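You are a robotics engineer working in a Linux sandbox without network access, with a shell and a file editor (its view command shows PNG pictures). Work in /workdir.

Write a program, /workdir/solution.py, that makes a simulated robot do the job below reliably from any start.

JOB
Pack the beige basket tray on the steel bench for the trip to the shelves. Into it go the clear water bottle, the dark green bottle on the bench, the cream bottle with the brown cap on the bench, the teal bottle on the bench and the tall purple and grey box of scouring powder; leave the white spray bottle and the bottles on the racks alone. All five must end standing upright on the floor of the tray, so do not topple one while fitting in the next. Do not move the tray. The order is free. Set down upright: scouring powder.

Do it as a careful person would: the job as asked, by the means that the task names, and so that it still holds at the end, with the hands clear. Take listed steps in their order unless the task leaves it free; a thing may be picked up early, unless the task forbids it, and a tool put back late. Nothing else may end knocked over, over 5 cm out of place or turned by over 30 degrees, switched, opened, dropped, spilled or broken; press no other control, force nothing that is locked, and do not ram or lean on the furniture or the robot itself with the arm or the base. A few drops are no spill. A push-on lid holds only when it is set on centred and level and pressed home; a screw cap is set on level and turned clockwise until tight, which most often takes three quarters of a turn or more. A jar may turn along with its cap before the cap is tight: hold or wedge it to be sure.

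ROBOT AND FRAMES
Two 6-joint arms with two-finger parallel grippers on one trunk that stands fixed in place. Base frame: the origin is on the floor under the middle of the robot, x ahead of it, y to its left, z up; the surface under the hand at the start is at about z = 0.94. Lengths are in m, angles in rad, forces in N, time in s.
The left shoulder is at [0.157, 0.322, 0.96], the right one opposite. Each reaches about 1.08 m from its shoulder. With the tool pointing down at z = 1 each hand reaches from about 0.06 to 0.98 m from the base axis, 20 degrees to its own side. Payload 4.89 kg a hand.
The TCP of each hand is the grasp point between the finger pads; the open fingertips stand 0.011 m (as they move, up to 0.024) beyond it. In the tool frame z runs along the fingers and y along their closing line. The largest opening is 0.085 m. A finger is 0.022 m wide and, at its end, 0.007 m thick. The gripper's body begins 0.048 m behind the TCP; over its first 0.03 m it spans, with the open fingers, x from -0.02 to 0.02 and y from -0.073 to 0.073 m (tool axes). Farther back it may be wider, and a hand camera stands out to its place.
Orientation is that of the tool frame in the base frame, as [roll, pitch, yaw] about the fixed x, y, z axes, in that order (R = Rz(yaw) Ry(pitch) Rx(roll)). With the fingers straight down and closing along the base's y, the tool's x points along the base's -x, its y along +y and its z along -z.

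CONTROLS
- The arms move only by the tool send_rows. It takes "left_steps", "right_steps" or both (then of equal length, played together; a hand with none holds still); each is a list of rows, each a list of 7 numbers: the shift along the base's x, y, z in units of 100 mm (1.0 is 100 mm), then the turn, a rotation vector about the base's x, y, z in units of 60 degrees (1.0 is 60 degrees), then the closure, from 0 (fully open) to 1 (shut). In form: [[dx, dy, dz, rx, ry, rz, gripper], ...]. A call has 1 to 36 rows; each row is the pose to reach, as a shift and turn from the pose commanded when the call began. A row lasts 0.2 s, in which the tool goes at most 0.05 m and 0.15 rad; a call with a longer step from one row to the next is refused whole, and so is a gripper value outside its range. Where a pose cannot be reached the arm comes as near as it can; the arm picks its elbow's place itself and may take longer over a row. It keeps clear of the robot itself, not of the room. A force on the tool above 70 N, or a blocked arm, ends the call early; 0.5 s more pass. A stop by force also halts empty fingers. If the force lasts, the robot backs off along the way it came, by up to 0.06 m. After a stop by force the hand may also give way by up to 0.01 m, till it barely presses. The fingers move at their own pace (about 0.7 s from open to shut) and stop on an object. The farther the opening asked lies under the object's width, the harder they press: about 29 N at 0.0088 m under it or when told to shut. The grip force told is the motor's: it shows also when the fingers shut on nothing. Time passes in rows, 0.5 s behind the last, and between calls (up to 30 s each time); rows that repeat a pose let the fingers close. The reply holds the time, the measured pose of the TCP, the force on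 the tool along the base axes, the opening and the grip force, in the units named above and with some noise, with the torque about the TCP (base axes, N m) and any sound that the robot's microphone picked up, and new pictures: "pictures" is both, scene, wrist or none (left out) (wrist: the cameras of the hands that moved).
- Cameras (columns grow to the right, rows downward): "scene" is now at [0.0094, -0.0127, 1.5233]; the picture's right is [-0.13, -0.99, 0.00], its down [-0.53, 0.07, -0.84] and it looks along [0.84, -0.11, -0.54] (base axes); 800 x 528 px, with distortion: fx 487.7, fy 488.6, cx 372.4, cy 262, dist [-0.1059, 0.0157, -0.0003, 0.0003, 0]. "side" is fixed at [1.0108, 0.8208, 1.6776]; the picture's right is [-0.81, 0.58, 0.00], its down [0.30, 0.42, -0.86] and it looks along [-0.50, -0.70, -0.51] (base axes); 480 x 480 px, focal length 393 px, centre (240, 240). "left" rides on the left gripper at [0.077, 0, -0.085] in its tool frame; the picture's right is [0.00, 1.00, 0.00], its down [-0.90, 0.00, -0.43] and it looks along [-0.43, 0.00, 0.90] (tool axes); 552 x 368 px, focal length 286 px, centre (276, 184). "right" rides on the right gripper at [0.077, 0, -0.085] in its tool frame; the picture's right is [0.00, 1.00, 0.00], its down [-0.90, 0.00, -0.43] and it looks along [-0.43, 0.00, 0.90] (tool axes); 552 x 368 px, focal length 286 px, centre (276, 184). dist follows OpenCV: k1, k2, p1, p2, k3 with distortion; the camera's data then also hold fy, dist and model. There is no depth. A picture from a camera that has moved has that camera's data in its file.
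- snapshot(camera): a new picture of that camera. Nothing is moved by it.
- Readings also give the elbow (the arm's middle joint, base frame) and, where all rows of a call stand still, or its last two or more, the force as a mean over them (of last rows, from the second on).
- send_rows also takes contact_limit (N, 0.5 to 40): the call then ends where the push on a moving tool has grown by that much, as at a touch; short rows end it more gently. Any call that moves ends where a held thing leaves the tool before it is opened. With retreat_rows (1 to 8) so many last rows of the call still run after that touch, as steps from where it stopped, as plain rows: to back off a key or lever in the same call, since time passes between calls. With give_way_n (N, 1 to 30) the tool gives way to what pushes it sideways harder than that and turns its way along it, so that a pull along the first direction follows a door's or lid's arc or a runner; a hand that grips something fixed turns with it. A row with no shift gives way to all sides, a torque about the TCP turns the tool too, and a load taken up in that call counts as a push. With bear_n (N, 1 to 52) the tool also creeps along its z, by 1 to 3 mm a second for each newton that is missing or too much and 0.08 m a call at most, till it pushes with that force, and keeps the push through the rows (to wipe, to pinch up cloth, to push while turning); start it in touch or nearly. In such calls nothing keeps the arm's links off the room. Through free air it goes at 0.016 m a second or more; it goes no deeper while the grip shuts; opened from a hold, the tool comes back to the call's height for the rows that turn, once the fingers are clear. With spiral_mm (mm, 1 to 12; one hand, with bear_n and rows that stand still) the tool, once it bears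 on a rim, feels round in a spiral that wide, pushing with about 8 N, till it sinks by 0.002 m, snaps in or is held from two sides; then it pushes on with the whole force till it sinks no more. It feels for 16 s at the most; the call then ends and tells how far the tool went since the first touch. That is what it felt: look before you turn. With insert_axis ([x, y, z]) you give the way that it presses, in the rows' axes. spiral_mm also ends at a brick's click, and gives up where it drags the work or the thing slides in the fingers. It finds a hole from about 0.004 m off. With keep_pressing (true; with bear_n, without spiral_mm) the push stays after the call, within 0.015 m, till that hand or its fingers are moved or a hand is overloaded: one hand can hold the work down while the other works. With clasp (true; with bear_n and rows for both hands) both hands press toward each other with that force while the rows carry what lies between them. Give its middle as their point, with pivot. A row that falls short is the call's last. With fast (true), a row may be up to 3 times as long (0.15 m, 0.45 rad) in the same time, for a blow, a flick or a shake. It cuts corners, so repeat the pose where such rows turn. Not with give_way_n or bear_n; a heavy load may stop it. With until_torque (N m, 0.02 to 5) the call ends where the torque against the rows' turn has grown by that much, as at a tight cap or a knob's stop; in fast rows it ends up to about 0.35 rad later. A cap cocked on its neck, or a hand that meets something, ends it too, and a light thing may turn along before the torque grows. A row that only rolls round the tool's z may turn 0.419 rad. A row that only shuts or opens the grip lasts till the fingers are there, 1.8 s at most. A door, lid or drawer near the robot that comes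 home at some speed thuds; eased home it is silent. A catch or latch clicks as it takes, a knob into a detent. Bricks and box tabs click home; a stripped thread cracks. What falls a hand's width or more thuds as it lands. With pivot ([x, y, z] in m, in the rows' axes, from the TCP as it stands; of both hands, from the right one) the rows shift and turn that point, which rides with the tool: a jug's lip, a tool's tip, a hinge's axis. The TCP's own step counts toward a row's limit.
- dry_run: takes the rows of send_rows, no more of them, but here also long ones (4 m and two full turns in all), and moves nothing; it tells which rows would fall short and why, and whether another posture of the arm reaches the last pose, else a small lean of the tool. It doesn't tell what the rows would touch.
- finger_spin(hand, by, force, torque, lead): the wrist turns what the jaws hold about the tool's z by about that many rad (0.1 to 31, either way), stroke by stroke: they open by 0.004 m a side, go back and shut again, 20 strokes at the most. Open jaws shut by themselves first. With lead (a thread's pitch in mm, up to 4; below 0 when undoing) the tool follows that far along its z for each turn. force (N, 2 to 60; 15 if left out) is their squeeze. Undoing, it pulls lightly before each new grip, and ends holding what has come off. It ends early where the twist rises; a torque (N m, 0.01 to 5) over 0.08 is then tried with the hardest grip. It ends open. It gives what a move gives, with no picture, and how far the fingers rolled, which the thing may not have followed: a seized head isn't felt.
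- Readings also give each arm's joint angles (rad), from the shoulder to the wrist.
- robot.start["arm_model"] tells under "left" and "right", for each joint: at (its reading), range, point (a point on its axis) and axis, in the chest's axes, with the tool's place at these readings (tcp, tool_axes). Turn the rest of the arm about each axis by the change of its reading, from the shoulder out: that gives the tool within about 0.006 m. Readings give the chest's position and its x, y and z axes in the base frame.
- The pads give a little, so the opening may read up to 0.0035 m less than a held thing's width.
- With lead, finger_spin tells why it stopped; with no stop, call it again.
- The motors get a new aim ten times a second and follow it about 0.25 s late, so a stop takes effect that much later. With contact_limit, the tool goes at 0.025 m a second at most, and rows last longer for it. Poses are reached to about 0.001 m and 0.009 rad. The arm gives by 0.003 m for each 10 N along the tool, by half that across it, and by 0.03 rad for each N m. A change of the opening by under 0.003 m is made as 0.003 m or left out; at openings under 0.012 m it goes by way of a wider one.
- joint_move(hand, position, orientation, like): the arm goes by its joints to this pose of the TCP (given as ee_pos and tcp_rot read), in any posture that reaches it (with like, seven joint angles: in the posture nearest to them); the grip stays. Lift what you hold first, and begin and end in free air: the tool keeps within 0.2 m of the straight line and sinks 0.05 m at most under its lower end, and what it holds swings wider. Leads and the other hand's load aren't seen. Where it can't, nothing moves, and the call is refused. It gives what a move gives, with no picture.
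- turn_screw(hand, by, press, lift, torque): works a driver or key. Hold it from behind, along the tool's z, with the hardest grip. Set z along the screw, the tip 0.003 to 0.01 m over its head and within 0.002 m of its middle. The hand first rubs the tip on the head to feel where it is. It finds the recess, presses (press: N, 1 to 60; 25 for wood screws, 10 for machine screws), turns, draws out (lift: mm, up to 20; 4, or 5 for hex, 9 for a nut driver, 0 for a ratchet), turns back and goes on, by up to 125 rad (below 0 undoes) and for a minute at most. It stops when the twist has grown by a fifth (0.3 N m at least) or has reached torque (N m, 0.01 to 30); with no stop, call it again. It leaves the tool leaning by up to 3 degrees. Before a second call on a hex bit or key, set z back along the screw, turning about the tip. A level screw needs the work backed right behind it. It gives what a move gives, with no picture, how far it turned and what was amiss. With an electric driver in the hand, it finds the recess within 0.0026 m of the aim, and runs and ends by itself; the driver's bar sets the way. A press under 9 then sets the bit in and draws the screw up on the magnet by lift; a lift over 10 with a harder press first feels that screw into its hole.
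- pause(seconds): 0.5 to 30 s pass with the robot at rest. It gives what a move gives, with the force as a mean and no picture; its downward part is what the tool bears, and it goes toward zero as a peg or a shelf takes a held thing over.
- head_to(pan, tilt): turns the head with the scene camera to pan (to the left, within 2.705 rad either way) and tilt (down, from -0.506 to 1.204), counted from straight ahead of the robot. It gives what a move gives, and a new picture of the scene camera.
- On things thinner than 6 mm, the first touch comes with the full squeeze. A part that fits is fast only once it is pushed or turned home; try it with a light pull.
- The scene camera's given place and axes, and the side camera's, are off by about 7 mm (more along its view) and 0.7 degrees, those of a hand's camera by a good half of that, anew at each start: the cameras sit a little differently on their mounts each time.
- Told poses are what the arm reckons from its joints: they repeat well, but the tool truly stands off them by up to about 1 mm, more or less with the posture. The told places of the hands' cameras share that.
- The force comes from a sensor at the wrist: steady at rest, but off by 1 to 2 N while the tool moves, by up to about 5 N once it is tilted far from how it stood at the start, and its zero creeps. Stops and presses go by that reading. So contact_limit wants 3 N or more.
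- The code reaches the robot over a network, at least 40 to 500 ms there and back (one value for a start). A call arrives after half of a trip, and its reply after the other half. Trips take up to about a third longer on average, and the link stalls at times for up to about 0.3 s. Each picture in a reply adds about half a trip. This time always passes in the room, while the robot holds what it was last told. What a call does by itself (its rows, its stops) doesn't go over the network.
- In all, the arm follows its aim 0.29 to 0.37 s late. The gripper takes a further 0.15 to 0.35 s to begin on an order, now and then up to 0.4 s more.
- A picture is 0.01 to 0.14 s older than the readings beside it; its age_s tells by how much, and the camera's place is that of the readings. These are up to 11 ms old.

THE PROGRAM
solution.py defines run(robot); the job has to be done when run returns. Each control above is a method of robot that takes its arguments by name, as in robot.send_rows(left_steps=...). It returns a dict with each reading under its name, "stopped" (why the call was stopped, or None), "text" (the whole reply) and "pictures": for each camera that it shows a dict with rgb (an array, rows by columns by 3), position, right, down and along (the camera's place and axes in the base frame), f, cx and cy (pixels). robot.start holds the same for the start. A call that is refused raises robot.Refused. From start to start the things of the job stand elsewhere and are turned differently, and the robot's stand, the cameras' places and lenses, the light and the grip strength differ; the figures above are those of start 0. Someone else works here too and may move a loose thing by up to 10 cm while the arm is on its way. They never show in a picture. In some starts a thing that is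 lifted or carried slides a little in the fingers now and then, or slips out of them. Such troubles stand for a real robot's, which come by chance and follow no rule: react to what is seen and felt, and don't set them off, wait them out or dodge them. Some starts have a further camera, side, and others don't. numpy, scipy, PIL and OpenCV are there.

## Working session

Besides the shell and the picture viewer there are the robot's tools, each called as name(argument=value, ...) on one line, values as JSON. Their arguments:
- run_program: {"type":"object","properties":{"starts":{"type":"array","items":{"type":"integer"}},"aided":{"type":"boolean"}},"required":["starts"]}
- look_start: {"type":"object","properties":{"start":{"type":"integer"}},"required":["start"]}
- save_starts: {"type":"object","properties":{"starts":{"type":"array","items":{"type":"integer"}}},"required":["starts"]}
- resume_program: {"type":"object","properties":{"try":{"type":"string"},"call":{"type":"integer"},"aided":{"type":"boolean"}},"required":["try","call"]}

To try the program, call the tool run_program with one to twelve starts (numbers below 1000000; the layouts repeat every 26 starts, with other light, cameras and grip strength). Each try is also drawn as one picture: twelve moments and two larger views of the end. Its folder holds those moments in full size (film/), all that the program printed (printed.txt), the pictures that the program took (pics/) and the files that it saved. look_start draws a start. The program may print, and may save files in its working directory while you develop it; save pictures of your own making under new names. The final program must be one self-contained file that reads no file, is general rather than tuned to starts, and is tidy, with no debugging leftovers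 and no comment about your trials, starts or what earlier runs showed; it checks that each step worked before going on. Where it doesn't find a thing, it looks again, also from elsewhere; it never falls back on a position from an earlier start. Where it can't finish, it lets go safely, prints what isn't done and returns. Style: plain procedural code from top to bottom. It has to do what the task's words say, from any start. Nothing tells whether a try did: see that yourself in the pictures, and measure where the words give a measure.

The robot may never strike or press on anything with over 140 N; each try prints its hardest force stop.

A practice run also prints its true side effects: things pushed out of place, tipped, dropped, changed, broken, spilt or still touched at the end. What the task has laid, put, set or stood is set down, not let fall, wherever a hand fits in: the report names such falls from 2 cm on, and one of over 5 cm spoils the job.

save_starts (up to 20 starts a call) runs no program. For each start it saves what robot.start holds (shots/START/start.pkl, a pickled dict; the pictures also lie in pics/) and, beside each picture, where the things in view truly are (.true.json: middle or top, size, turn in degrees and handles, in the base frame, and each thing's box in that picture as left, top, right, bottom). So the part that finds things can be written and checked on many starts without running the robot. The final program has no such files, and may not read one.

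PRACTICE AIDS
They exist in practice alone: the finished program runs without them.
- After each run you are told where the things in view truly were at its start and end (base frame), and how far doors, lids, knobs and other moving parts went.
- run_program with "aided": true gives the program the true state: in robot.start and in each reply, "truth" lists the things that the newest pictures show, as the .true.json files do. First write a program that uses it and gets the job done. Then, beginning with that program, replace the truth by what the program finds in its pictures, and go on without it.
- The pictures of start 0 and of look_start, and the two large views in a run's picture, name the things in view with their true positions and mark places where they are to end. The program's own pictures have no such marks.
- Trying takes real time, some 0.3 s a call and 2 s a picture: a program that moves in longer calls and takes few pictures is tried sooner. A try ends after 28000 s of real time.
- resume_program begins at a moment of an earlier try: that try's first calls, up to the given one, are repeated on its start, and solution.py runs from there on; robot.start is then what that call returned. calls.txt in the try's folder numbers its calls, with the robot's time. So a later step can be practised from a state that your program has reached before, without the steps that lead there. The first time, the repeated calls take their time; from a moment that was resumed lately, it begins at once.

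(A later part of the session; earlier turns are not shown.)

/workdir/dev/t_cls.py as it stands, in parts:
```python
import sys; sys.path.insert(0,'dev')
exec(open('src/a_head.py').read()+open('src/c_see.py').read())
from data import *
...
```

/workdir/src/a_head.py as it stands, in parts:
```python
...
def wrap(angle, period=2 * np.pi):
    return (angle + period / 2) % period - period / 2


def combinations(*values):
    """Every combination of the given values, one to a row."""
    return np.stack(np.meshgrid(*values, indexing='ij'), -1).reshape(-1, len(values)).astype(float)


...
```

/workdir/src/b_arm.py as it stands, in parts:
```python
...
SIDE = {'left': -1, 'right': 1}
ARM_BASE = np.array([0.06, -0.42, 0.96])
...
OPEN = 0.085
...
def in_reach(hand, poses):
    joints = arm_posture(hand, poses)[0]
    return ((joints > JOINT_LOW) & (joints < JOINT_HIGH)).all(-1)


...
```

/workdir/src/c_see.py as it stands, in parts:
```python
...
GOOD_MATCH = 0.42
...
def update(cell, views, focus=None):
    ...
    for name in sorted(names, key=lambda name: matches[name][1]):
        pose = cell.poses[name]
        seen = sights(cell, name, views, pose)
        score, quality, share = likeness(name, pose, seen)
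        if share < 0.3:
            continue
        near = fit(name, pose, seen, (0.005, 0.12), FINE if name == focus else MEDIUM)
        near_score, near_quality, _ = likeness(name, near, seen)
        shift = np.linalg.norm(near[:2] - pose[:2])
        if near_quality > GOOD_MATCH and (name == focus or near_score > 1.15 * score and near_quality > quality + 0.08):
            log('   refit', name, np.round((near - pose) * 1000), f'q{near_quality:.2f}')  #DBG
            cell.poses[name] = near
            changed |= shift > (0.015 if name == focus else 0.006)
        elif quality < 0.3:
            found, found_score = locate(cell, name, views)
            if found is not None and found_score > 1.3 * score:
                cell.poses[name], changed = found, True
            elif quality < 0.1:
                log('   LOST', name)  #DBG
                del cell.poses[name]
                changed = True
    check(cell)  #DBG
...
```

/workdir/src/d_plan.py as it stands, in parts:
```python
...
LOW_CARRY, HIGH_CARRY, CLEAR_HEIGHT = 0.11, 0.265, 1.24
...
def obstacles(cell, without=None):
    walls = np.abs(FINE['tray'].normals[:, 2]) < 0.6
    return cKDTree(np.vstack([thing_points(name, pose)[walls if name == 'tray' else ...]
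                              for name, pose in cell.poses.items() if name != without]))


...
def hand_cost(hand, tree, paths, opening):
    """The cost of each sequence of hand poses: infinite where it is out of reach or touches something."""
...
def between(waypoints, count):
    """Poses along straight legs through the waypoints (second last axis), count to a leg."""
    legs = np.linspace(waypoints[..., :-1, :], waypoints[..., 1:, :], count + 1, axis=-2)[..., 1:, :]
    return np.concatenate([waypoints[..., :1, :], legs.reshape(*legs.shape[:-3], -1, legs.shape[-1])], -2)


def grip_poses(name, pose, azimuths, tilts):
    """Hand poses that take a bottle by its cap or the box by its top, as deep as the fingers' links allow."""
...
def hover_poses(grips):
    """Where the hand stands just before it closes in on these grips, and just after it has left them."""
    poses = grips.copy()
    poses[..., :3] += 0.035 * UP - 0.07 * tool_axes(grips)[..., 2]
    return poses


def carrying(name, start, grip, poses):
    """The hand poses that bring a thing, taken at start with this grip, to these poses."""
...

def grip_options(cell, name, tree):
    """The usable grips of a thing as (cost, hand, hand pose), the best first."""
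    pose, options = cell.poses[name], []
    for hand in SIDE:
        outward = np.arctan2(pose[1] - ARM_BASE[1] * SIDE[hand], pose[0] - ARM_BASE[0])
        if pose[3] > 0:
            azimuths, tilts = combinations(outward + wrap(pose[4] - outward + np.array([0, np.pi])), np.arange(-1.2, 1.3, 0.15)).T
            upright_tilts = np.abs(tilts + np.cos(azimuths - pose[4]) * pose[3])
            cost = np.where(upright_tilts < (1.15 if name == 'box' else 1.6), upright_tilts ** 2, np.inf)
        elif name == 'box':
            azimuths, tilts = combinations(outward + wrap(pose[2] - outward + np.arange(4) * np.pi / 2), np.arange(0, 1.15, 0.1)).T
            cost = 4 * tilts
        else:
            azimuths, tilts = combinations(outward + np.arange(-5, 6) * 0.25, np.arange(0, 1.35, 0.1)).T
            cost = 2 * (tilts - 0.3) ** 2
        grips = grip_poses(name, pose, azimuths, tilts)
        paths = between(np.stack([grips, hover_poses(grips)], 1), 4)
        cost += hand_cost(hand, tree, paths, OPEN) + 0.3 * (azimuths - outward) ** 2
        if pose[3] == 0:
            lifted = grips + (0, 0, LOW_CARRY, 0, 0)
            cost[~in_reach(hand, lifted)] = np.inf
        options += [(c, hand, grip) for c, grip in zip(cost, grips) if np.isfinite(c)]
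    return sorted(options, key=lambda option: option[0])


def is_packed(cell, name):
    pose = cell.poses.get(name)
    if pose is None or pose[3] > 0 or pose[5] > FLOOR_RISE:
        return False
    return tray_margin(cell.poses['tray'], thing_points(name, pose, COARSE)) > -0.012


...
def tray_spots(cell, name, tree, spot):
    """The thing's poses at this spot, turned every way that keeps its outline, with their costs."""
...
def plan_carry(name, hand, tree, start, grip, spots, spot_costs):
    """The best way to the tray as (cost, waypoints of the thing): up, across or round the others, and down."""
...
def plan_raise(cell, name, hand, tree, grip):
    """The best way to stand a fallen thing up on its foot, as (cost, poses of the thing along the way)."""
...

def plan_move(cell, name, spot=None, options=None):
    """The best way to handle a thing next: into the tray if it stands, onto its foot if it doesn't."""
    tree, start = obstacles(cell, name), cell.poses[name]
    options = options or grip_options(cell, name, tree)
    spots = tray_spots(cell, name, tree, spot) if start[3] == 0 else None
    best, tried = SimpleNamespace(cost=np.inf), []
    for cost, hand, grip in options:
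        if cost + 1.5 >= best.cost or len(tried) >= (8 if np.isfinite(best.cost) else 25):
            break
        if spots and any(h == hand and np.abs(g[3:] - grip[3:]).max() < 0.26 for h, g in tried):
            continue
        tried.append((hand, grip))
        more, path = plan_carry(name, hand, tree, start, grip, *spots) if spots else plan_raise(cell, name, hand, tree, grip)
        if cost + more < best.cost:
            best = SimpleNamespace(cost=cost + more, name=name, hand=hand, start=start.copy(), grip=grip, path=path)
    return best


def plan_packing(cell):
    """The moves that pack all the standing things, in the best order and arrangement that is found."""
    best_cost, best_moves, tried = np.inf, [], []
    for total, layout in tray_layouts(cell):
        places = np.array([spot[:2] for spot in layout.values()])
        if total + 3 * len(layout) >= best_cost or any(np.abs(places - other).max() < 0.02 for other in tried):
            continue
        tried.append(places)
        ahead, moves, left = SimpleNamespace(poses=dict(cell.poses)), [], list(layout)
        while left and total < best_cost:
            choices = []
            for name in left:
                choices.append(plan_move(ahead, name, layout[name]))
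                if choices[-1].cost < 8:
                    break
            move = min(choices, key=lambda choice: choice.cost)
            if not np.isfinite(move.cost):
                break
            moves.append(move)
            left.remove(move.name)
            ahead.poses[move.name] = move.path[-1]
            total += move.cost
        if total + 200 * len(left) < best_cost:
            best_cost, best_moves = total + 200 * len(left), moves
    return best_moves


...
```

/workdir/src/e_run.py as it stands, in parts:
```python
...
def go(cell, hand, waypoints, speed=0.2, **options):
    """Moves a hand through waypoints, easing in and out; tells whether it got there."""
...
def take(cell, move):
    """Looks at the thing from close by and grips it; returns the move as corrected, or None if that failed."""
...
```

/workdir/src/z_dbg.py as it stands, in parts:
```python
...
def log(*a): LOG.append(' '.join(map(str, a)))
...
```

```bash
cd /workdir && cat src/e_run.py src/z_dbg.py build.sh
```

```text
# ---------------------------------------------------------------- moving

def send(cell, hand, poses, **options):
    """Plays these hand poses as rows; without poses the hand stands still while the fingers move."""
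    turn = Rotation.from_euler('xyz', cell.reply[hand + '_tcp_rot'])
    rows = np.zeros((4, 6)) if poses is None else np.c_[
        (poses[:, :3] - cell.reply[hand + '_ee_pos']) / 0.1,
        (Rotation.from_matrix(tool_axes(poses)) * turn.inv()).as_rotvec() / (np.pi / 3)]
    rows = [row + [cell.closure[hand]] for row in rows.tolist()]
    cell.reply = cell.robot.send_rows(**{hand + '_steps': rows}, **options)
    trace(cell, hand, poses)  #DBG


def go(cell, hand, waypoints, speed=0.2, **options):
    """Moves a hand through waypoints, easing in and out; tells whether it got there."""
    route = np.vstack([measured_pose(cell.reply, hand), waypoints])
    steps = np.diff(route, axis=0)
    times = np.maximum(np.linalg.norm(steps[:, :3], axis=1) / speed, np.linalg.norm(steps[:, 3:], axis=1) / min(0.6, 4 * speed))
    times = np.r_[0, np.cumsum(times + 1e-6)]
    count = int(times[-1] / 0.2) + 3
    pace = np.cumsum(np.minimum(np.minimum(np.arange(count), np.arange(count)[::-1]) + 1, 3))
    poses = np.stack([np.interp(pace / pace[-1] * times[-1], times, column) for column in route.T], 1)
    for part in np.array_split(poses, -(-count // 36)):
        send(cell, hand, part, **options)
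        if cell.reply['stopped'] or np.linalg.norm(cell.reply[hand + '_ee_pos'] - part[-1, :3]) > 0.012:
            return False
    return True


def set_fingers(cell, hand, opening):
    """Opens the fingers that far, or shuts them with 0; returns the opening that they come to."""
    cell.closure[hand] = 1 - opening / OPEN
    send(cell, hand, None)
    if opening and cell.reply[hand + '_width'] < opening - 0.004:
        send(cell, hand, None)
    return cell.reply[hand + '_width']


def holds(cell, hand, name):
    return abs(cell.reply[hand + '_width'] - WIDTH[name]) < 0.005


def travel(cell, hand, goal):
    """Brings the empty hand over the things to a pose; tells whether it got there."""
    if np.abs(measured_pose(cell.reply, hand) - goal).max() < 0.02:
        return True
    route = plan_transit(cell, hand, goal)
    return route is not None and go(cell, hand, route)


def park(cell, hand):
    """Brings the empty hand back to its place beside the work, with its fingers open."""
    here = measured_pose(cell.reply, hand)
    if here[2] < CLEAR_HEIGHT - 0.03:
        go(cell, hand, [np.r_[here[:2], CLEAR_HEIGHT - 0.02, here[3:]]], 0.1)
    cell.closure[hand] = 0.0
    if not travel(cell, hand, park_pose(hand)):
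        here = measured_pose(cell.reply, hand)
        go(cell, hand, [np.r_[(3 * here[:2] + park_pose(hand)[:2]) / 4, 1.36, here[3:]], park_pose(hand)], 0.12)


def pictures(cell, cameras):
    """A reply that holds new pictures of these cameras."""
    replies = [cell.robot.snapshot(camera=camera) for camera in cameras]
    record(replies)  #DBG
    return {**cell.reply, 'pictures': {camera: reply['pictures'][camera] for camera, reply in zip(cameras, replies)}}


def look(cell, *cameras):
    return make_views(cell, pictures(cell, cameras))


# ---------------------------------------------------------------- the job

HEAD_TILT = 0.68


def first_survey(cell):
    """Parks the arms, finds the things and sets the cameras right."""
    for hand in SIDE:
        here = measured_pose(cell.reply, hand)
        go(cell, hand, [np.r_[here[:2], 1.34, here[3:]], park_pose(hand)])
    cell.robot.head_to(pan=0, tilt=HEAD_TILT)
    parked = pictures(cell, ('scene', *SIDE))
    cell.bench = {camera: bench_colour(raw_view(picture)) for camera, picture in parked['pictures'].items()}
    cell.errors = {'scene': np.zeros(6), **{hand: mount_error(hand, (cell.robot.start, parked)) for hand in SIDE}}
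    views = make_views(cell, parked)
    for name in ('tray', *THINGS):
        pose = search(cell, name, views, False)
        if likeness(name, pose, sights(cell, name, views, slack=2))[1] > GOOD_MATCH:
            cell.poses[name] = pose
        log('   first', name, np.round(pose, 3), np.round(likeness(name, pose, sights(cell, name, views, slack=2)), 2))  #DBG
    if cell.poses:
        calibrate(cell, views + make_views(cell, cell.robot.start))
    for name, pose in cell.poses.items():
        cell.poses[name] = fit(name, pose, sights(cell, name, views, pose), (0.003, 0.2))
    log('errors', {c: np.round(e * 1000, 1).tolist() for c, e in cell.errors.items()})  #DBG
    update(cell, views)
    return views


def find_missing(cell, views):
    """Looks for what isn't known, in these views and then from further places."""
    for hand, x, y in ((None, 0, 0), ('left', 0.5, 0.1), ('right', 0.5, -0.1), ('left', 0.6, 0.45), ('right', 0.6, -0.45)):
        if hand:
            cell.robot.head_to(pan=y, tilt=HEAD_TILT)
            views = views[:3] + look(cell, 'scene')
            cell.robot.head_to(pan=0, tilt=HEAD_TILT)
            travel(cell, hand, np.array([x, y, 1.42, 0, 0.05]))
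            views += look(cell, hand)
            park(cell, hand)
        for name in OUTLINES:
            if name not in cell.poses:
                pose, _ = locate(cell, name, views)
                if pose is not None:
                    cell.poses[name] = pose
        if len(cell.poses) == len(OUTLINES):
            return


def next_move(cell):
    """The next thing to do: fallen things are stood up first, as they may lie in the way of the others."""
    fallen = [name for name in THINGS if name in cell.poses and cell.poses[name][3] > 0]
    for move in sorted((plan_move(cell, name) for name in fallen), key=lambda move: move.cost):
        if np.isfinite(move.cost):
            return move
    standing = [name for name in THINGS if name in cell.poses and name not in fallen and not is_packed(cell, name)]
    return next(iter(plan_packing(cell)), None) if standing else None


def take(cell, move):
    """Looks at the thing from close by and grips it; returns the move as corrected, or None if that failed."""
    name, hand = move.name, move.hand
    if not travel(cell, hand, hover_poses(move.grip)):
        return None
    for _ in range(3):
        if update(cell, look(cell, hand, 'scene'), name):
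            return None
        pose, before = cell.poses[name], move.grip
        turn = (pose - move.start)[4 if pose[3] > 0 else 2] * (pose[3] > 0 or name == 'box')
        move = plan_move(cell, name, move.path[-1], [(0, hand, grip_poses(name, pose, before[3] + turn, before[4]))])
        if not np.isfinite(move.cost) or not go(cell, hand, [hover_poses(move.grip)], 0.1):
            return None
        if np.linalg.norm(move.grip[:3] - before[:3]) < 0.006 and abs(turn) < 0.06:
            break
    if go(cell, hand, [move.grip], 0.025, contact_limit=6):
        seen = sights(cell, name, look(cell, hand), move.start, slack=3)
        log('  at grip', np.round(likeness(name, move.start, seen), 2))  #DBG
        if likeness(name, move.start, seen)[1] > GOOD_MATCH:
            set_fingers(cell, hand, 0)
            if holds(cell, hand, name):
                return move
    let_go(cell, hand, OPEN)
    return None


def let_go(cell, hand, opening):
    """Opens the fingers and draws the hand back the way that it closes in."""
    set_fingers(cell, hand, opening)
    go(cell, hand, [hover_poses(measured_pose(cell.reply, hand))], 0.06)


def carry(cell, move, poses, speed):
    """Moves the held thing through these poses; tells whether it got there and is still held."""
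    arrived = go(cell, move.hand, carrying(move.name, move.start, move.grip, np.array(poses)), speed)
    return arrived and holds(cell, move.hand, move.name)


def lower(cell, move, pose):
    """Lowers the held thing till it is borne; tells whether that happened at the height of this pose."""
    goal = carrying(move.name, move.start, move.grip, pose)
    last = np.inf
    for _ in range(4):
        arrived = go(cell, move.hand, [goal - (0, 0, 0.01, 0, 0)], 0.025, contact_limit=4)
        above = cell.reply[move.hand + '_ee_pos'][2] - goal[2]
        if not holds(cell, move.hand, move.name):
            return False
        if arrived or above < 0.006 or last - above < 0.003:
            return above < 0.035
        last = above
    return False


def bring(cell, move):
    """Takes the gripped thing along its way and sets it down; tells whether it then stands where it should."""
    name, hand = move.name, move.hand
    if move.start[3] > 0:
        return carry(cell, move, move.path[1:-1], 0.06) and lower(cell, move, move.path[-1])
    for _ in range(3):
        if not (carry(cell, move, move.path[1:2], 0.05) and carry(cell, move, between(move.path[1:4], 4), 0.1)):
            return False
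        cell.poses[name] = move.path[3]
        if not update(cell, look(cell, hand, 'scene')):
            if lower(cell, move, move.path[4]):
                return True
            if not carry(cell, move, move.path[3:4], 0.05):
                return False
            update(cell, look(cell, hand, 'scene'), 'tray')
        if 'tray' not in cell.poses:
            return False
        grip = [(0, hand, carrying(name, move.start, move.grip, move.path[3]))]
        move = min((plan_move(cell, name, layout[name], grip) for _, layout in tray_layouts(cell)[:4]), key=lambda m: m.cost)
        if not np.isfinite(move.cost):
            return False
    return False


def handle(cell, move):
    """Does one move from the grip to the release, and leaves the hand empty whatever happens."""
    name, hand = move.name, move.hand
    move = take(cell, move)
    if move is None:
        return
    cell.held = name
    done = bring(cell, move)
    if not done and cell.reply[hand + '_width'] > 0.02:
        set_aside(cell, move)
    cell.held = None
    here = measured_pose(cell.reply, hand)
    if done or cell.reply[hand + '_width'] > 0.02:
        let_go(cell, hand, RELEASE[name])
    cell.poses[name] = held_pose(move, here)
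    log('  handled', name, done, np.round(cell.poses[name], 3))  #DBG


def held_pose(move, here):
    """Where the gripped thing would stand under the hand at this pose."""
    end = move.path[-1] + (here[3] - carrying(move.name, move.start, move.grip, move.path[-1])[3]) * np.array([0, 0, 1, 0, 1, 0])
    end[:2] += (here - carrying(move.name, move.start, move.grip, end))[:2]
    return end


def set_aside(cell, move):
    """Puts a thing that can't be brought further back where it was taken."""
    name, hand = move.name, move.hand
    if move.start[3] > 0:
        lower(cell, move, held_pose(move, measured_pose(cell.reply, hand)))
        return
    here = held_pose(move, measured_pose(cell.reply, hand))
    if np.linalg.norm(here[:2] - move.start[:2]) > 0.01:
        here[5] = LOW_CARRY
        _, path = plan_carry(name, hand, obstacles(cell, name), here, carrying(name, move.start, move.grip, here),
                             move.start[None], np.zeros(1))
        carry(cell, move, move.path[3:0:-1] if path is None else between(path[1:4], 4), 0.1)
    lower(cell, move, move.start)


def run(robot):
    cell = SimpleNamespace(robot=robot, reply=robot.start, closure={hand: 0.0 for hand in SIDE}, poses={}, held=None)
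    views = first_survey(cell)
    for _ in range(25):
        if len(cell.poses) < len(OUTLINES):
            find_missing(cell, views)
        move = next_move(cell) if 'tray' in cell.poses else None
        if move is None:
            break
        log(f'MOVE {move.name} {move.hand} c{move.cost:.1f}', np.round(move.grip, 3), np.round(move.path[-1], 3))  #DBG
        handle(cell, move)
        park(cell, move.hand)
        views = look(cell, 'scene', *SIDE)
        update(cell, views)
    left = [name for name in THINGS if 'tray' not in cell.poses or not is_packed(cell, name)]
    print('Not standing in the tray: ' + ', '.join(left) if left else 'All five things stand upright in the tray.')


import pickle, time, traceback
LOG, DATA, TRUTH = [], [], {}
NAMES = {'scouring powder box': 'box', 'tile cleaner bottle': 'cream', 'toilet cleaner bottle': 'teal', 'floor cleaner bottle': 'green', 'water bottle': 'water', 'beige tray': 'tray'}
def log(*a): LOG.append(' '.join(map(str, a)))
def note(r):
    for t in r.get('truth') or []:
        if t['name'] in NAMES: TRUTH[NAMES[t['name']]] = t
def trace(cell, hand, poses):
    r = cell.reply
    err = '' if poses is None else np.round((measured_pose(r, hand) - poses[-1]) * 1000).astype(int)
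    log(f"    t={r['time']} {hand} n={0 if poses is None else len(poses)} {np.round(r[hand + '_ee_pos'], 3)} {err} w={r[hand + '_width']} F={r[hand + '_force']}", ('STOP ' + r['stopped'][:75]) if r['stopped'] else '')
def record(replies):
    for r in replies:
        note(r)
        DATA.append({**{k: v for k, v in r.items() if k != 'pictures'}, 'pictures': {c: {k: v for k, v in p.items() if k != 'rgb'} for c, p in r['pictures'].items()}, 'known': dict(TRUTH)})
def check(cell):
    DATA.append({'pictures': {}, 'known': dict(TRUTH), 'cell': {k: pickle.loads(pickle.dumps(v)) for k, v in vars(cell).items() if k in ('poses', 'errors', 'bench', 'held')}})
    out = []
    for n, p in cell.poses.items():
        if n in TRUTH:
            t = TRUTH[n]; c = np.array((t.get('centre') or t['top'])[:2])
            out.append(f"{n} {(p[0] - c[0]) * 1000:.0f},{(p[1] - c[1]) * 1000:.0f},{0 if n == 'water' else np.degrees(wrap(p[2] - np.radians(t['yaw']), np.pi / 2 if n == 'box' else np.pi)):.0f}" + (f" lean {np.degrees(p[3]):.0f}/{t.get('tilt')}" if p[3] or t.get('tilt', 0) > 2 else ''))
    if out: log('   err', ' | '.join(out))
real_run = run
def run(robot):
    t0 = time.process_time()
    try: real_run(robot)
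    except Exception: print(traceback.format_exc())
    finally:
        open('log.txt', 'w').write('\n'.join(LOG) + '\n'); pickle.dump(DATA, open('data.pkl', 'wb'))
        print(f'cpu {time.process_time() - t0:.0f}s moves', sum(l.startswith('MOVE') for l in LOG), 'slips', sum('left the tool' in l for l in LOG), 'locates', sum('locate' in l for l in LOG))
#!/bin/bash
cd /workdir
if [ "$1" = final ]; then cat src/[a-e]_*.py | grep -v '#DBG' > solution.py; else cat src/*.py $1 > solution.py; fi
python3 -m py_compile solution.py && wc -l solution.py
```

```bash
cd /workdir && sed -n 100,330p runs/008_start0/log.txt | cut -c1-210 | grep -v "^    t=" | head -120; grep -n "left the tool" -B6 -A12 runs/008_start0/log.txt | cut -c1-220
```

```text
   refit cream [-6. -5. 57.  0.  0.  0.] q0.78
   err tray -1,-2,0 | cream -4,-3,-1 | box -4,-4,-2 | teal -3,0,0 | green -1,1,2 | water -2,-3,0
MOVE cream left c4.2 [0.819 0.175 1.163 0.192 0.7  ] [ 0.635 -0.168 -1.591  0.     0.     0.003]
  look ['left', 'scene'] tray q0.83/1.00 cream q0.73/0.99 box q0.80/0.96 teal q0.74/1.00 green q-0.15/0.06 water q0.78/1.00
   refit cream [7. 3. 1. 0. 0. 0.] q0.89
   err tray -1,-2,0 | cream 3,-1,-1 | box -4,-4,-2 | teal -3,0,0 | green -1,1,2 | water -2,-3,0
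  look ['left', 'scene'] tray q0.83/1.00 cream q0.86/1.00 box q0.82/0.99 teal q0.74/1.00 green q-0.17/0.06 water q0.79/1.00
   refit cream [-1. -0.  9.  0.  0.  0.] q0.86
   err tray -1,-2,0 | cream 2,-1,-0 | box -4,-4,-2 | teal -3,0,0 | green -1,1,2 | water -2,-3,0
  at grip [250.12   0.89   0.7 ]
  look ['left', 'scene'] tray q0.83/0.81 box q0.82/1.00 teal q0.72/1.00 green q0.51/1.00 water q0.21/0.04
   err tray -1,-2,0 | cream 0,0,-0 | box -4,-4,-2 | teal -3,0,0 | green -1,1,2 | water -2,-3,0
  handled cream True [ 0.636 -0.167 -1.593  0.    -0.003  0.003]
  look ['scene', 'left', 'right'] tray q0.78/0.69 cream q0.75/1.00 box q0.81/1.00 teal q0.75/1.00 green q0.57/1.00 water q0.76/1.00
   err tray -1,-2,0 | cream -1,1,-0 | box -4,-4,-2 | teal -3,0,0 | green -1,1,2 | water -2,-3,0
MOVE box left c6.6 [ 0.854  0.293  1.125 -0.03   0.9  ] [ 0.817 -0.083  1.432  0.     0.     0.003]
  look ['left', 'scene'] tray q0.81/0.67 cream q0.75/1.00 box q0.85/0.99 teal q0.72/1.00 green q-0.15/0.06 water q0.78/1.00
   refit box [ -3.   3. -14.   0.   0.   0.] q0.87
   err tray -1,-2,0 | cream -1,1,-0 | box -7,-1,-2 | teal -3,0,0 | green -1,1,2 | water -2,-3,0
  at grip [255.39   0.9    0.64]
  look ['left', 'scene'] tray q0.77/0.63 cream q0.72/1.00 teal q0.74/1.00 green q-0.14/0.06 water q0.00/0.00
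   err tray -1,-2,0 | cream -1,1,-0 | box -4,-1,0 | teal -3,0,0 | green -1,1,2 | water -2,-3,0
  handled box True [ 0.817 -0.083  1.434  0.     0.002  0.003]
  look ['scene', 'left', 'right'] tray q0.81/0.55 cream q0.74/1.00 box q0.78/1.00 teal q0.75/1.00 green q0.55/1.00 water q0.76/1.00
   err tray -1,-2,0 | cream -1,1,-0 | box -3,-2,0 | teal -3,0,0 | green -1,1,2 | water -2,-3,0
MOVE teal right c3.6 [ 0.763 -0.477  1.164 -0.584  0.6  ] [ 0.803 -0.189  0.956  0.     0.     0.003]
  look ['right', 'scene'] tray q0.83/0.53 cream q0.75/1.00 box q0.84/1.00 teal q0.76/1.00 green q0.36/0.38 water q0.78/1.00
   refit teal [  4.  -2. -30.   0.   0.   0.] q0.84
   err tray -1,-2,0 | cream -1,1,-0 | box -3,-2,0 | teal 2,-1,-1 | green -1,1,2 | water -2,-3,0
  at grip [289.69   0.93   0.81]
  handled teal False [ 0.771 -0.481 -0.412  0.    -1.368  0.003]
  look ['scene', 'left', 'right'] tray q0.81/0.55 cream q0.74/1.00 box q0.79/1.00 teal q0.64/1.00 green q0.55/1.00 water q0.76/1.00
   err tray -1,-2,0 | cream -1,1,-0 | box -3,-2,0 | teal 0,-2,-2 | green -1,1,2 | water -2,-3,0
MOVE teal right c3.7 [ 0.767 -0.478  1.167 -0.586  0.6  ] [ 0.802 -0.189  0.955  0.    -1.368  0.003]
  look ['right', 'scene'] tray q0.83/0.53 cream q0.75/1.00 box q0.84/1.00 teal q0.75/1.00 green q0.24/0.31 water q0.79/1.00
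   locate green False [ 0.56  -0.567  0.187  0.     0.     0.   ] 6 q0.26 s0.31
   locate green True [1.095 0.593 3.47  0.732 3.827 0.   ] -1 q-0.02 s1.00
   refit teal [ -1.   3. -34.   0.   0.   0.] q0.82
   err tray -1,-2,0 | cream -1,1,-0 | box -3,-2,0 | teal -1,1,-4 | green -1,1,2 | water -2,-3,0
  at grip [278.07   0.9    0.81]
  look ['right', 'scene'] tray q0.82/0.53 cream q0.73/1.00 box q0.74/1.00 green q0.00/0.00 water q0.78/1.00
   err tray -1,-2,0 | cream -1,1,-0 | box -3,-2,0 | teal 0,-0,-3 | green -1,1,2 | water -2,-3,0
  handled teal True [ 0.802 -0.189  0.958  0.    -1.365  0.003]
  look ['scene', 'left', 'right'] tray q0.80/0.51 cream q0.72/1.00 box q0.77/1.00 teal q0.68/1.00 green q0.53/1.00 water q0.75/1.00
   err tray -1,-2,0 | cream -1,1,-0 | box -3,-2,0 | teal 0,-1,-3 | green -1,1,2 | water -2,-3,0
MOVE green right c1.9 [ 0.556 -0.566  1.165  0.216  0.2  ] [ 0.722 -0.258 -0.741  0.     0.     0.003]
  look ['right', 'scene'] tray q0.77/0.51 cream q0.69/1.00 box q0.75/1.00 teal q0.69/0.39 green q0.60/1.00 water q0.78/1.00
   refit green [  1.  -1. -16.   0.   0.   0.] q0.61
   err tray -1,-2,0 | cream -1,1,-0 | box -3,-2,0 | teal 0,-1,-3 | green -0,-0,1 | water -2,-3,0
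  at grip [135.34   0.71   1.  ]
  look ['right', 'scene'] tray q0.80/0.50 cream q0.73/1.00 box q0.65/1.00 teal q0.70/1.00 water q0.78/1.00
   err tray -1,-2,0 | cream -1,1,-0 | box -3,-2,0 | teal 0,-1,-3 | green -1,1,1 | water -2,-3,0
  handled green True [ 0.722 -0.258 -0.739  0.     0.002  0.003]
  look ['scene', 'left', 'right'] tray q0.79/0.46 cream q0.73/1.00 box q0.79/1.00 teal q0.71/0.68 green q0.64/1.00 water q0.75/1.00
   err tray -1,-2,0 | cream -1,1,-0 | box -3,-2,0 | teal 0,-1,-3 | green 0,1,-0 | water -2,-3,0
MOVE water right c1.5 [0.469 0.276 1.156 1.039 0.4  ] [ 0.708 -0.072 -0.059  0.     0.     0.003]
  look ['right', 'scene'] tray q0.78/0.45 cream q0.75/0.96 box q0.81/0.94 teal q0.24/0.14 green q0.62/0.25 water q0.68/1.00
   refit water [2. 4. 0. 0. 0. 0.] q0.73
   err tray -1,-2,0 | cream -1,1,-0 | box -3,-2,0 | teal 0,-1,-3 | green 0,1,-0 | water 0,1,0
  at grip [232.55   0.92   1.  ]
  look ['right', 'scene'] tray q0.81/0.46 cream q0.71/1.00 box q0.63/0.18 teal q0.69/1.00 green q0.65/0.71
   err tray -1,-2,0 | cream -1,1,-0 | box -3,-2,0 | teal 0,-1,-3 | green 0,1,-0 | water 0,1,0
  handled water True [ 0.709 -0.072 -0.059  0.     0.     0.003]
  look ['scene', 'left', 'right'] tray q0.78/0.40 cream q0.72/1.00 box q0.79/0.96 teal q0.74/0.39 green q0.64/1.00 water q0.79/1.00
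   err tray -1,-2,0 | cream -1,1,-0 | box -3,-2,0 | teal 0,-1,-3 | green 0,1,-0 | water -0,-2,0
150-   refit teal [  4.  -2. -30.   0.   0.   0.] q0.84
151-   err tray -1,-2,0 | cream -1,1,-0 | box -3,-2,0 | teal 2,-1,-1 | green -1,1,2 | water -2,-3,0
152-    t=379.6 right n=3 [ 0.734 -0.457  1.257] [ 0  0  0 -5 -5] w=0.0852 F=[-0.1, -0.2, 1.0] 
153-    t=385.9 right n=23 [ 0.768 -0.478  1.164] [ 0  0  0 -6  2] w=0.0852 F=[-0.4, -0.3, 1.5] 
154-  at grip [289.69   0.93   0.81]
155-    t=389.9 right n=0 [ 0.768 -0.478  1.164]  w=0.0319 F=[0.7, -1.0, 1.4] 
156:    t=392.2 right n=13 [ 0.767 -0.478  1.229] [  0   0 -45  -4   2] w=0.0 F=[0.2, -0.5, 0.5] STOP stopped in row 8 (right hand): the held thing left the tool; the commanded 
157-  handled teal False [ 0.771 -0.481 -0.412  0.    -1.368  0.003]
158-    t=396.1 right n=14 [ 0.4  -0.5   1.42] [0 0 0 0 4] w=0.0852 F=[0.3, 1.2, 0.5] 
159-  look ['scene', 'left', 'right'] tray q0.81/0.55 cream q0.74/1.00 box q0.79/1.00 teal q0.64/1.00 green q0.55/1.00 water q0.76/1.00
160-   err tray -1,-2,0 | cream -1,1,-0 | box -3,-2,0 | teal 0,-2,-2 | green -1,1,2 | water -2,-3,0
161-MOVE teal right c3.7 [ 0.767 -0.478  1.167 -0.586  0.6  ] [ 0.802 -0.189  0.955  0.    -1.368  0.003]
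162-    t=405.6 right n=13 [ 0.733 -0.456  1.26 ] [-1  0  0  2 -3] w=0.0852 F=[0.0, 0.0, 1.6] 
163-  look ['right', 'scene'] tray q0.83/0.53 cream q0.75/1.00 box q0.84/1.00 teal q0.75/1.00 green q0.24/0.31 water q0.79/1.00
164-   locate green False [ 0.56  -0.567  0.187  0.     0.     0.   ] 6 q0.26 s0.31
165-   locate green True [1.095 0.593 3.47  0.732 3.827 0.   ] -1 q-0.02 s1.00
166-   refit teal [ -1.   3. -34.   0.   0.   0.] q0.82
167-   err tray -1,-2,0 | cream -1,1,-0 | box -3,-2,0 | teal -1,1,-4 | green -1,1,2 | water -2,-3,0
168-    t=414.4 right n=3 [ 0.733 -0.454  1.259] [ 0  0  0  3 -3] w=0.0852 F=[-0.3, -0.7, 1.3] 
```

```bash
cd /workdir && python3 - <<'EOF'
import re
p='src/c_see.py'; s=open(p).read()
old=s[s.index("        shift = np.linalg.norm(near[:2] - pose[:2])\n"):s.index("        elif quality < 0.3:")]
new='''        shift, turn = np.linalg.norm(near[:2] - pose[:2]), np.abs(near - pose)[2:5].max()
        moved = (shift > 0.011 or turn > 0.3) and near_score > 1.15 * score and near_quality > quality + 0.08
        if near_quality > GOOD_MATCH and (name == focus or moved):
            log('   refit', name, np.round((near - pose) * 1000), f'q{near_quality:.2f}')  #DBG
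            cell.poses[name] = near
            changed |= name != focus or shift > 0.015
'''
s=s.replace(old,new)
open(p,'w').write(s)

p='src/d_plan.py'; s=open(p).read()
old=s[s.index("def grip_options"):s.index("def is_packed")]
new='''def grip_choices(name, pose, hand):
    """The azimuths and tilts at which a hand might take a thing, and how awkward each is."""
    outward = np.arctan2(pose[1] - ARM_BASE[1] * SIDE[hand], pose[0] - ARM_BASE[0])
    if pose[3] > 0:
        azimuths, tilts = combinations(outward + wrap(pose[4] - outward + np.array([0, np.pi])), np.arange(-1.2, 1.3, 0.15)).T
        upright_tilts = np.abs(tilts + np.cos(azimuths - pose[4]) * pose[3])
        cost = np.where(upright_tilts < (1.15 if name == 'box' else 1.6), upright_tilts ** 2, np.inf)
    elif name == 'box':
        azimuths, tilts = combinations(outward + wrap(pose[2] - outward + np.arange(4) * np.pi / 2), np.arange(0, 1.15, 0.1)).T
        cost = 4 * tilts
    else:
        azimuths, tilts = combinations(outward + np.arange(-5, 6) * 0.25, np.arange(0, 1.35, 0.1)).T
        cost = 2 * (tilts - 0.3) ** 2
    return azimuths, tilts, cost + 0.3 * (azimuths - outward) ** 2


def grip_options(cell, name, tree, like=None):
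    """The usable grips of a thing as (cost, hand, hand pose), the best first; like keeps them near a move's grip."""
    pose, options = cell.poses[name], []
    for hand in [like.hand] if like else SIDE:
        azimuths, tilts, cost = grip_choices(name, pose, hand)
        grips = grip_poses(name, pose, azimuths, tilts)
        if like:
            change = np.abs(grips[:, 3:] - like.grip[3:]).max(1)
            cost = np.where(change < 0.3, 30 * change, np.inf)
        for failed in cell.failures:
            if (failed.name, failed.hand) == (name, hand):
                cost += np.where(np.abs(grips[:, 3:] - failed.grip[3:]).max(1) < 0.3, 4, 1)
        cost += hand_cost(hand, tree, between(np.stack([grips, hover_poses(grips)], 1), 4), OPEN)
        if pose[3] == 0:
            cost[~in_reach(hand, grips + (0, 0, LOW_CARRY, 0, 0))] = np.inf
        options += [(c, hand, grip) for c, grip in zip(cost, grips) if np.isfinite(c)]
    return sorted(options, key=lambda option: option[0])


'''
s=s.replace(old,new)
old=s[s.index("def plan_move"):s.index("def plan_packing")]
new='''def plan_move(cell, name, spot=None, like=None, held=None):
    """The best way to handle a thing next: into the tray if it stands, onto its foot if it doesn't.

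    held is the hand and its pose if the thing is gripped already."""
    tree, start = obstacles(cell, name), cell.poses[name]
    options = [(0, *held)] if held else grip_options(cell, name, tree, like)
    spots = tray_spots(cell, name, tree, spot) if start[3] == 0 else None
    best, tried = SimpleNamespace(cost=np.inf), []
    for cost, hand, grip in options:
        if cost + 1.5 >= best.cost or len(tried) >= (8 if np.isfinite(best.cost) else 25):
            break
        if spots and not like and any(h == hand and np.abs(g[3:] - grip[3:]).max() < 0.26 for h, g in tried):
            continue
        tried.append((hand, grip))
        more, path = plan_carry(name, hand, tree, start, grip, *spots) if spots else plan_raise(cell, name, hand, tree, grip)
        if cost + more < best.cost:
            best = SimpleNamespace(cost=cost + more, name=name, hand=hand, start=start.copy(), grip=grip, path=path)
    return best


'''
s=s.replace(old,new)
s=s.replace("SimpleNamespace(poses=dict(cell.poses))","SimpleNamespace(poses=dict(cell.poses), failures=cell.failures)")
open(p,'w').write(s)

p='src/e_run.py'; s=open(p).read()
old=s[s.index("        pose, before = cell.poses[name], move.grip\n"):s.index("    if go(cell, hand, [move.grip], 0.025")]
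new='''        before, move = move.grip, plan_move(cell, name, move.path[-1], like=move)
        if not np.isfinite(move.cost) or not go(cell, hand, [hover_poses(move.grip)], 0.1):
            return None
        if np.linalg.norm(move.grip[:3] - before[:3]) < 0.006 and np.abs(move.grip - before)[3:].max() < 0.12:
            break
'''
s=s.replace(old,new)
s=s.replace('''        grip = [(0, hand, carrying(name, move.start, move.grip, move.path[3]))]
        move = min((plan_move(cell, name, layout[name], grip) for''','''        held = (hand, carrying(name, move.start, move.grip, move.path[3]))
        move = min((plan_move(cell, name, layout[name], held=held) for''')
s=s.replace('''    move = take(cell, move)
    if move is None:
        return
''','''    planned, move = move, take(cell, move)
    if move is None:
        cell.failures.append(planned)
        return
''')
s=s.replace("poses={}, held=None)","poses={}, held=None,\n                           failures=[])")
open(p,'w').write(s)
EOF
./build.sh; cat dev/t_plan.py | head -40; cat dev/lib.py
```

```text
1107 solution.py
exec(open('dev/lib.py').read())
from util import truth
ims=[]
def draw(cell,plans):
    im=np.full((300,400,3),255,'u1');px=lambda p:np.int32(np.c_[200-p[...,1]*280,330-p[...,0]*280])
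    col={'box':(160,0,160),'cream':(60,120,200),'teal':(160,140,0),'green':(0,120,0),'water':(255,80,0),'tray':(0,0,0)}
    for n,p in cell.poses.items(): cv2.polylines(im,[cv2.convexHull(px(thing_points(n,p)))],True,col[n],1)
    for k,p in enumerate(plans):
        cv2.fillConvexPoly(im,cv2.convexHull(px(thing_points(p.name,p.start))),col[p.name])
        cv2.polylines(im,[px(p.path)],False,col[p.name],3 if p.path[1,5]>0.2 else 1)
        cv2.putText(im,f'{k}{p.hand[0]} t{p.grip[4]:.1f} c{p.cost:.0f}',tuple(px(p.start[None])[0]+[-30,-14]),0,0.35,(0,0,0))
    return im
for s in map(int,sys.argv[1:]):
    cell=SimpleNamespace(poses={n:np.r_[t,0,0,0] for n,t in truth(s).items()},hands={h:park_pose(h) for h in SIDE})
    if s>=26:
        while True:
            n=RANDOM.choice(THINGS);old=cell.poses[n].copy();a=RANDOM.uniform(0,7);cell.poses[n][:3]+=[.1*np.cos(a),.1*np.sin(a),RANDOM.normal()]
            if gaps(obstacles(cell,n),thing_points(n,cell.poses[n]))>0.01 and 0.4<cell.poses[n][0]<1.02: break
            cell.poses[n]=old
    t0=time.time();plans=[];txt=''
    while True:
        todo=[n for n in THINGS if not is_packed(cell,n)]
        if not todo: break
        P=plan_packing(cell)
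        if not P: txt+=' FAIL '+str(todo);break
        p=P[0]
        tr=plan_transit(cell,p.hand,hover_poses(p.grip))
        end=p.path[-1];g=gaps(obstacles(cell,p.name),thing_points(p.name,end));m=tray_margin(cell.poses['tray'],thing_points(p.name,end))
        cell.poses[p.name]=end;plans.append(p)
        cell.hands[p.hand]=hover_poses(carrying(p.name,p.start,p.grip,end));tr2=plan_transit(cell,p.hand,park_pose(p.hand));cell.hands[p.hand]=park_pose(p.hand)
        txt+=f" {p.name[:2]}{p.hand[0].upper()} c{p.cost:.0f} g{g*1000:.0f} m{m*1000:.0f}{' HI' if p.path[1,5]>.2 else ''}{' NOTR' if tr is None or tr2 is None else ''} |"
    print(s,f'{time.time()-t0:.0f}s',txt,flush=True);ims.append(draw(cell,plans))
mont(ims,4,'dev/m.png')
import sys,glob; sys.path.insert(0,'/workdir/dev')
exec(''.join(open(f).read() for f in sorted(glob.glob('/workdir/src/*.py'))))
from data import old_run,rgb
from mont import mont
import time,pickle
```

run_program(starts=[7,8,9,59,1,2], aided=true)

```text
start 7: the program ran to its end; ended at 302 s after 108 calls; force stops 0; side effects: none; picture: runs/009_start7/film.png
truly, at the start (base frame, m): scouring powder box middle [0.78, 0.183, 1.04], turned -21.0 degrees; beige tray top [0.569, -0.082, 0.943], turned 2.0 degrees; tile cleaner bottle middle [0.897, 0.034, 1.051], turned -116.0 degrees; toilet cleaner bottle middle [0.733, -0.392, 1.051], turned 156.0 degrees; floor cleaner bottle middle [0.595, -0.286, 1.051], turned 1.0 degrees; water bottle middle [0.47, 0.316, 1.046], turned -69.0 degrees; bottle cap middle [0.595, -0.286, 1.156], turned 1.0 degrees; bottle cap middle [0.733, -0.392, 1.156], turned 156.0 degrees; lid middle [0.47, 0.316, 1.15], turned -69.0 degrees; basket tray middle [0.569, -0.082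, 0.978], turned 2.0 degrees
truly, at the end (base frame, m): scouring powder box middle [0.595, -0.024, 1.043], turned -5.0 degrees; beige tray top [0.569, -0.082, 0.943], turned 2.0 degrees; tile cleaner bottle middle [0.676, -0.116, 1.054], turned -92.0 degrees; toilet cleaner bottle middle [0.579, -0.14, 1.054], turned 127.0 degrees; floor cleaner bottle middle [0.475, -0.15, 1.054], turned -55.0 degrees; water bottle middle [0.471, -0.022, 1.049], turned -71.0 degrees; bottle cap middle [0.475, -0.15, 1.159], turned -55.0 degrees
truly, parts that move: price checker switch turns from 8 (shut) to -8 (open) degrees: 8 at the start, 8 to 8 on the way, 8 at the end; print key slides from 0 (shut) to 3 (open) mm: -0 at the start, -0 to -0 on the way, -0 at the end; printer switch turns from 8 (shut) to -8 (open) degrees: 8 at the start, 8 to 8 on the way, 8 at the end; top drawer unit drawer slides from 0 (shut) to 465 (open) mm: 0 at the start, 0 to 0 on the way, 0 at the end; kitchen scale tare button slides from 0 (shut) to 2 (open) mm: -0 at the start, -0 to -0 on the way, -0 at the end
All five things stand upright in the tray.
cpu 80s moves 6 slips 1 locates 0

start 8: the program ran to its end; ended at 256 s after 97 calls; force stops 0; side effects: none; picture: runs/009_start8/film.png
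truly, at the start (base frame, m): scouring powder box middle [0.531, 0.333, 1.04], turned -9.0 degrees; beige tray top [0.525, -0.022, 0.943], turned 4.0 degrees; tile cleaner bottle middle [0.884, 0.012, 1.051], turned 137.0 degrees; toilet cleaner bottle middle [0.689, -0.464, 1.051], turned -7.0 degrees; floor cleaner bottle middle [0.444, -0.37, 1.051], turned -57.0 degrees; water bottle middle [0.546, 0.217, 1.046], turned -12.0 degrees; lid middle [0.546, 0.217, 1.15], turned -12.0 degrees; bottle cap middle [0.444, -0.37, 1.156], turned -57.0 degrees; basket tray middle [0.525, -0.022, 0.978], turned 4.0 degrees
truly, at the end (base frame, m): scouring powder box middle [0.437, 0.031, 1.043], turned 1.0 degrees; beige tray top [0.525, -0.022, 0.943], turned 4.0 degrees; tile cleaner bottle middle [0.632, -0.062, 1.054], turned 103.0 degrees; toilet cleaner bottle middle [0.531, -0.076, 1.054], turned -61.0 degrees; floor cleaner bottle middle [0.431, -0.088, 1.054], turned -73.0 degrees; water bottle middle [0.565, 0.045, 1.049], turned -15.0 degrees
truly, parts that move: price checker switch turns from 8 (shut) to -8 (open) degrees: 8 at the start, 8 to 8 on the way, 8 at the end; print key slides from 0 (shut) to 3 (open) mm: -0 at the start, -0 to -0 on the way, -0 at the end; printer switch turns from 8 (shut) to -8 (open) degrees: 8 at the start, 8 to 8 on the way, 8 at the end; top drawer unit drawer slides from 0 (shut) to 465 (open) mm: 0 at the start, 0 to 0 on the way, 0 at the end
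All five things stand upright in the tray.
cpu 67s moves 5 slips 0 locates 0

start 9: the program ran to its end; ended at 285 s after 111 calls; force stops 0; side effects: none; picture: runs/009_start9/film.png
truly, at the start (base frame, m): scouring powder box middle [0.727, 0.283, 1.04], turned -157.0 degrees; beige tray top [0.582, -0.18, 0.943], turned 112.0 degrees; tile cleaner bottle middle [0.868, -0.226, 1.051], turned -166.0 degrees; toilet cleaner bottle middle [0.568, -0.601, 1.051], turned 43.0 degrees; floor cleaner bottle middle [0.539, -0.492, 1.051], turned -155.0 degrees; water bottle middle [0.407, 0.19, 1.046], turned -175.0 degrees; bottle cap middle [0.539, -0.492, 1.156], turned -155.0 degrees; lid middle [0.407, 0.19, 1.15], turned -175.0 degrees; bottle cap middle [0.568, -0.601, 1.156], turned 43.0 degrees; basket tray middle [0.582, -0.18, 0.978], turned 112.0 degrees
truly, at the end (base frame, m): scouring powder box middle [0.605, -0.075, 1.043], turned -160.0 degrees; beige tray top [0.582, -0.18, 0.943], turned 112.0 degrees; tile cleaner bottle middle [0.639, -0.18, 1.054], turned -180.0 degrees; toilet cleaner bottle middle [0.532, -0.245, 1.054], turned 107.0 degrees; floor cleaner bottle middle [0.645, -0.272, 1.054], turned -158.0 degrees; water bottle middle [0.489, -0.116, 1.049], turned -174.0 degrees; bottle cap middle [0.532, -0.246, 1.159], turned 107.0 degrees; bottle cap middle [0.645, -0.272, 1.159], turned -158.0 degrees
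truly, parts that move: print key slides from 0 (shut) to 3 (open) mm: -0 at the start, -0 to -0 on the way, -0 at the end; printer switch turns from 8 (shut) to -8 (open) degrees: 8 at the start, 8 to 8 on the way, 8 at the end; price checker switch turns from 8 (shut) to -8 (open) degrees: 8 at the start, 8 to 8 on the way, 8 at the end; printer lid turns from 0 (shut) to 100 (open) degrees: -0 at the start, -0 to -0 on the way, -0 at the end; kitchen scale tare button slides from 0 (shut) to 2 (open) mm: -0 at the start, -0 to -0 on the way, -0 at the end; top drawer unit drawer slides from 0 (shut) to 465 (open) mm: 0 at the start, 0 to 0 on the way, 0 at the end
All five things stand upright in the tray.
cpu 81s moves 6 slips 1 locates 0

start 59: the program ran to its end; ended at 271 s after 96 calls; force stops 0; side effects: none; picture: runs/009_start59/film.png
truly, at the start (base frame, m): scouring powder box middle [0.78, 0.183, 1.04], turned -21.0 degrees; beige tray top [0.569, -0.082, 0.943], turned 2.0 degrees; tile cleaner bottle middle [0.897, 0.034, 1.051], turned -116.0 degrees; toilet cleaner bottle middle [0.733, -0.392, 1.051], turned 156.0 degrees; floor cleaner bottle middle [0.595, -0.286, 1.051], turned 1.0 degrees; water bottle middle [0.47, 0.316, 1.046], turned -69.0 degrees; lid middle [0.47, 0.316, 1.15], turned -69.0 degrees; bottle cap middle [0.595, -0.286, 1.156], turned 1.0 degrees; basket tray middle [0.569, -0.082, 0.978], turned 2.0 degrees; bottle cap middle [0.897, 0.034, 1.156], turned -116.0 degrees
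truly, at the end (base frame, m): scouring powder box middle [0.594, -0.022, 1.043], turned -5.0 degrees; beige tray top [0.569, -0.082, 0.943], turned 2.0 degrees; tile cleaner bottle middle [0.675, -0.115, 1.054], turned -88.0 degrees; toilet cleaner bottle middle [0.576, -0.139, 1.054], turned 127.0 degrees; floor cleaner bottle middle [0.473, -0.15, 1.054], turned -55.0 degrees; water bottle middle [0.471, -0.019, 1.049], turned -67.0 degrees; bottle cap middle [0.473, -0.15, 1.159], turned -55.0 degrees
truly, parts that move: price checker switch turns from 8 (shut) to -8 (open) degrees: 8 at the start, 8 to 8 on the way, 8 at the end; print key slides from 0 (shut) to 3 (open) mm: -0 at the start, -0 to -0 on the way, -0 at the end; printer switch turns from 8 (shut) to -8 (open) degrees: 8 at the start, 8 to 8 on the way, 8 at the end; top drawer unit drawer slides from 0 (shut) to 465 (open) mm: 0 at the start, 0 to 0 on the way, 0 at the end; kitchen scale tare button slides from 0 (shut) to 2 (open) mm: -0 at the start, -0 to -0 on the way, -0 at the end
All five things stand upright in the tray.
cpu 66s moves 5 slips 0 locates 0

start 1: the program ran to its end; ended at 269 s after 96 calls; force stops 0; side effects: none; picture: runs/009_start1/film.png
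truly, at the start (base frame, m): scouring powder box middle [0.74, 0.391, 1.04], turned -65.0 degrees; beige tray top [0.541, -0.099, 0.943], turned -49.0 degrees; tile cleaner bottle middle [0.933, 0.081, 1.051], turned 82.0 degrees; toilet cleaner bottle middle [0.915, -0.434, 1.051], turned -109.0 degrees; floor cleaner bottle middle [0.498, -0.427, 1.051], turned -135.0 degrees; water bottle middle [0.47, 0.336, 1.046], turned -127.0 degrees; bottle cap middle [0.498, -0.427, 1.156], turned -135.0 degrees; lid middle [0.47, 0.336, 1.15], turned -127.0 degrees; basket tray middle [0.541, -0.099, 0.978], turned -49.0 degrees
truly, at the end (base frame, m): scouring powder box middle [0.545, -0.021, 1.043], turned -50.0 degrees; beige tray top [0.541, -0.099, 0.943], turned -49.0 degrees; tile cleaner bottle middle [0.647, -0.111, 1.054], turned 136.0 degrees; toilet cleaner bottle middle [0.579, -0.197, 1.054], turned -128.0 degrees; floor cleaner bottle middle [0.499, -0.151, 1.054], turned -97.0 degrees; water bottle middle [0.422, -0.071, 1.049], turned -131.0 degrees; bottle cap middle [0.579, -0.197, 1.159], turned -128.0 degrees; bottle cap middle [0.499, -0.151, 1.159], turned -97.0 degrees
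truly, parts that move: price checker switch turns from 8 (shut) to -8 (open) degrees: 8 at the start, 8 to 8 on the way, 8 at the end; print key slides from 0 (shut) to 3 (open) mm: -0 at the start, -0 to -0 on the way, -0 at the end; kitchen scale tare button slides from 0 (shut) to 2 (open) mm: -0 at the start, -0 to -0 on the way, -0 at the end; top drawer unit drawer slides from 0 (shut) to 465 (open) mm: 0 at the start, 0 to 0 on the way, 0 at the end; printer switch turns from 8 (shut) to -8 (open) degrees: 8 at the start, 8 to 8 on the way, 8 at the end; printer lid turns from 0 (shut) to 100 (open) degrees: -0 at the start, -0 to -0 on the way, -0 at the end
All five things stand upright in the tray.
cpu 66s moves 5 slips 0 locates 0

start 2: the program ran to its end; ended at 296 s after 108 calls; force stops 0; side effects: none; picture: runs/009_start2/film.png
truly, at the start (base frame, m): scouring powder box middle [0.831, 0.303, 1.04], turned -114.0 degrees; beige tray top [0.601, 0.0, 0.943], turned -107.0 degrees; tile cleaner bottle middle [0.876, -0.159, 1.051], turned 26.0 degrees; toilet cleaner bottle middle [0.793, -0.357, 1.051], turned -100.0 degrees; floor cleaner bottle middle [0.591, -0.279, 1.051], turned 102.0 degrees; water bottle middle [0.565, 0.36, 1.046], turned -129.0 degrees; bottle cap middle [0.591, -0.279, 1.156], turned 102.0 degrees; lid middle [0.565, 0.36, 1.15], turned -129.0 degrees; bottle cap middle [0.793, -0.357, 1.156], turned -100.0 degrees; basket tray middle [0.601, 0.0, 0.978], turned -107.0 degrees
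truly, at the end (base frame, m): scouring powder box middle [0.686, 0.07, 1.043], turned 161.0 degrees; beige tray top [0.601, 0.0, 0.943], turned -107.0 degrees; tile cleaner bottle middle [0.628, -0.017, 1.054], turned -23.0 degrees; toilet cleaner bottle middle [0.624, -0.115, 1.054], turned -36.0 degrees; floor cleaner bottle middle [0.505, -0.067, 1.054], turned 97.0 degrees; water bottle middle [0.567, 0.109, 1.049], turned -128.0 degrees
truly, parts that move: print key slides from 0 (shut) to 3 (open) mm: -0 at the start, -0 to -0 on the way, -0 at the end; printer switch turns from 8 (shut) to -8 (open) degrees: 8 at the start, 8 to 8 on the way, 8 at the end; price checker switch turns from 8 (shut) to -8 (open) degrees: 8 at the start, 8 to 8 on the way, 8 at the end; printer lid turns from 0 (shut) to 100 (open) degrees: -0 at the start, -0 to -0 on the way, -0 at the end; kitchen scale tare button slides from 0 (shut) to 2 (open) mm: -0 at the start, -0 to -0 on the way, -0 at the end; top drawer unit drawer slides from 0 (shut) to 465 (open) mm: 0 at the start, 0 to 0 on the way, 0 at the end
All five things stand upright in the tray.
cpu 81s moves 6 slips 1 locates 0
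```

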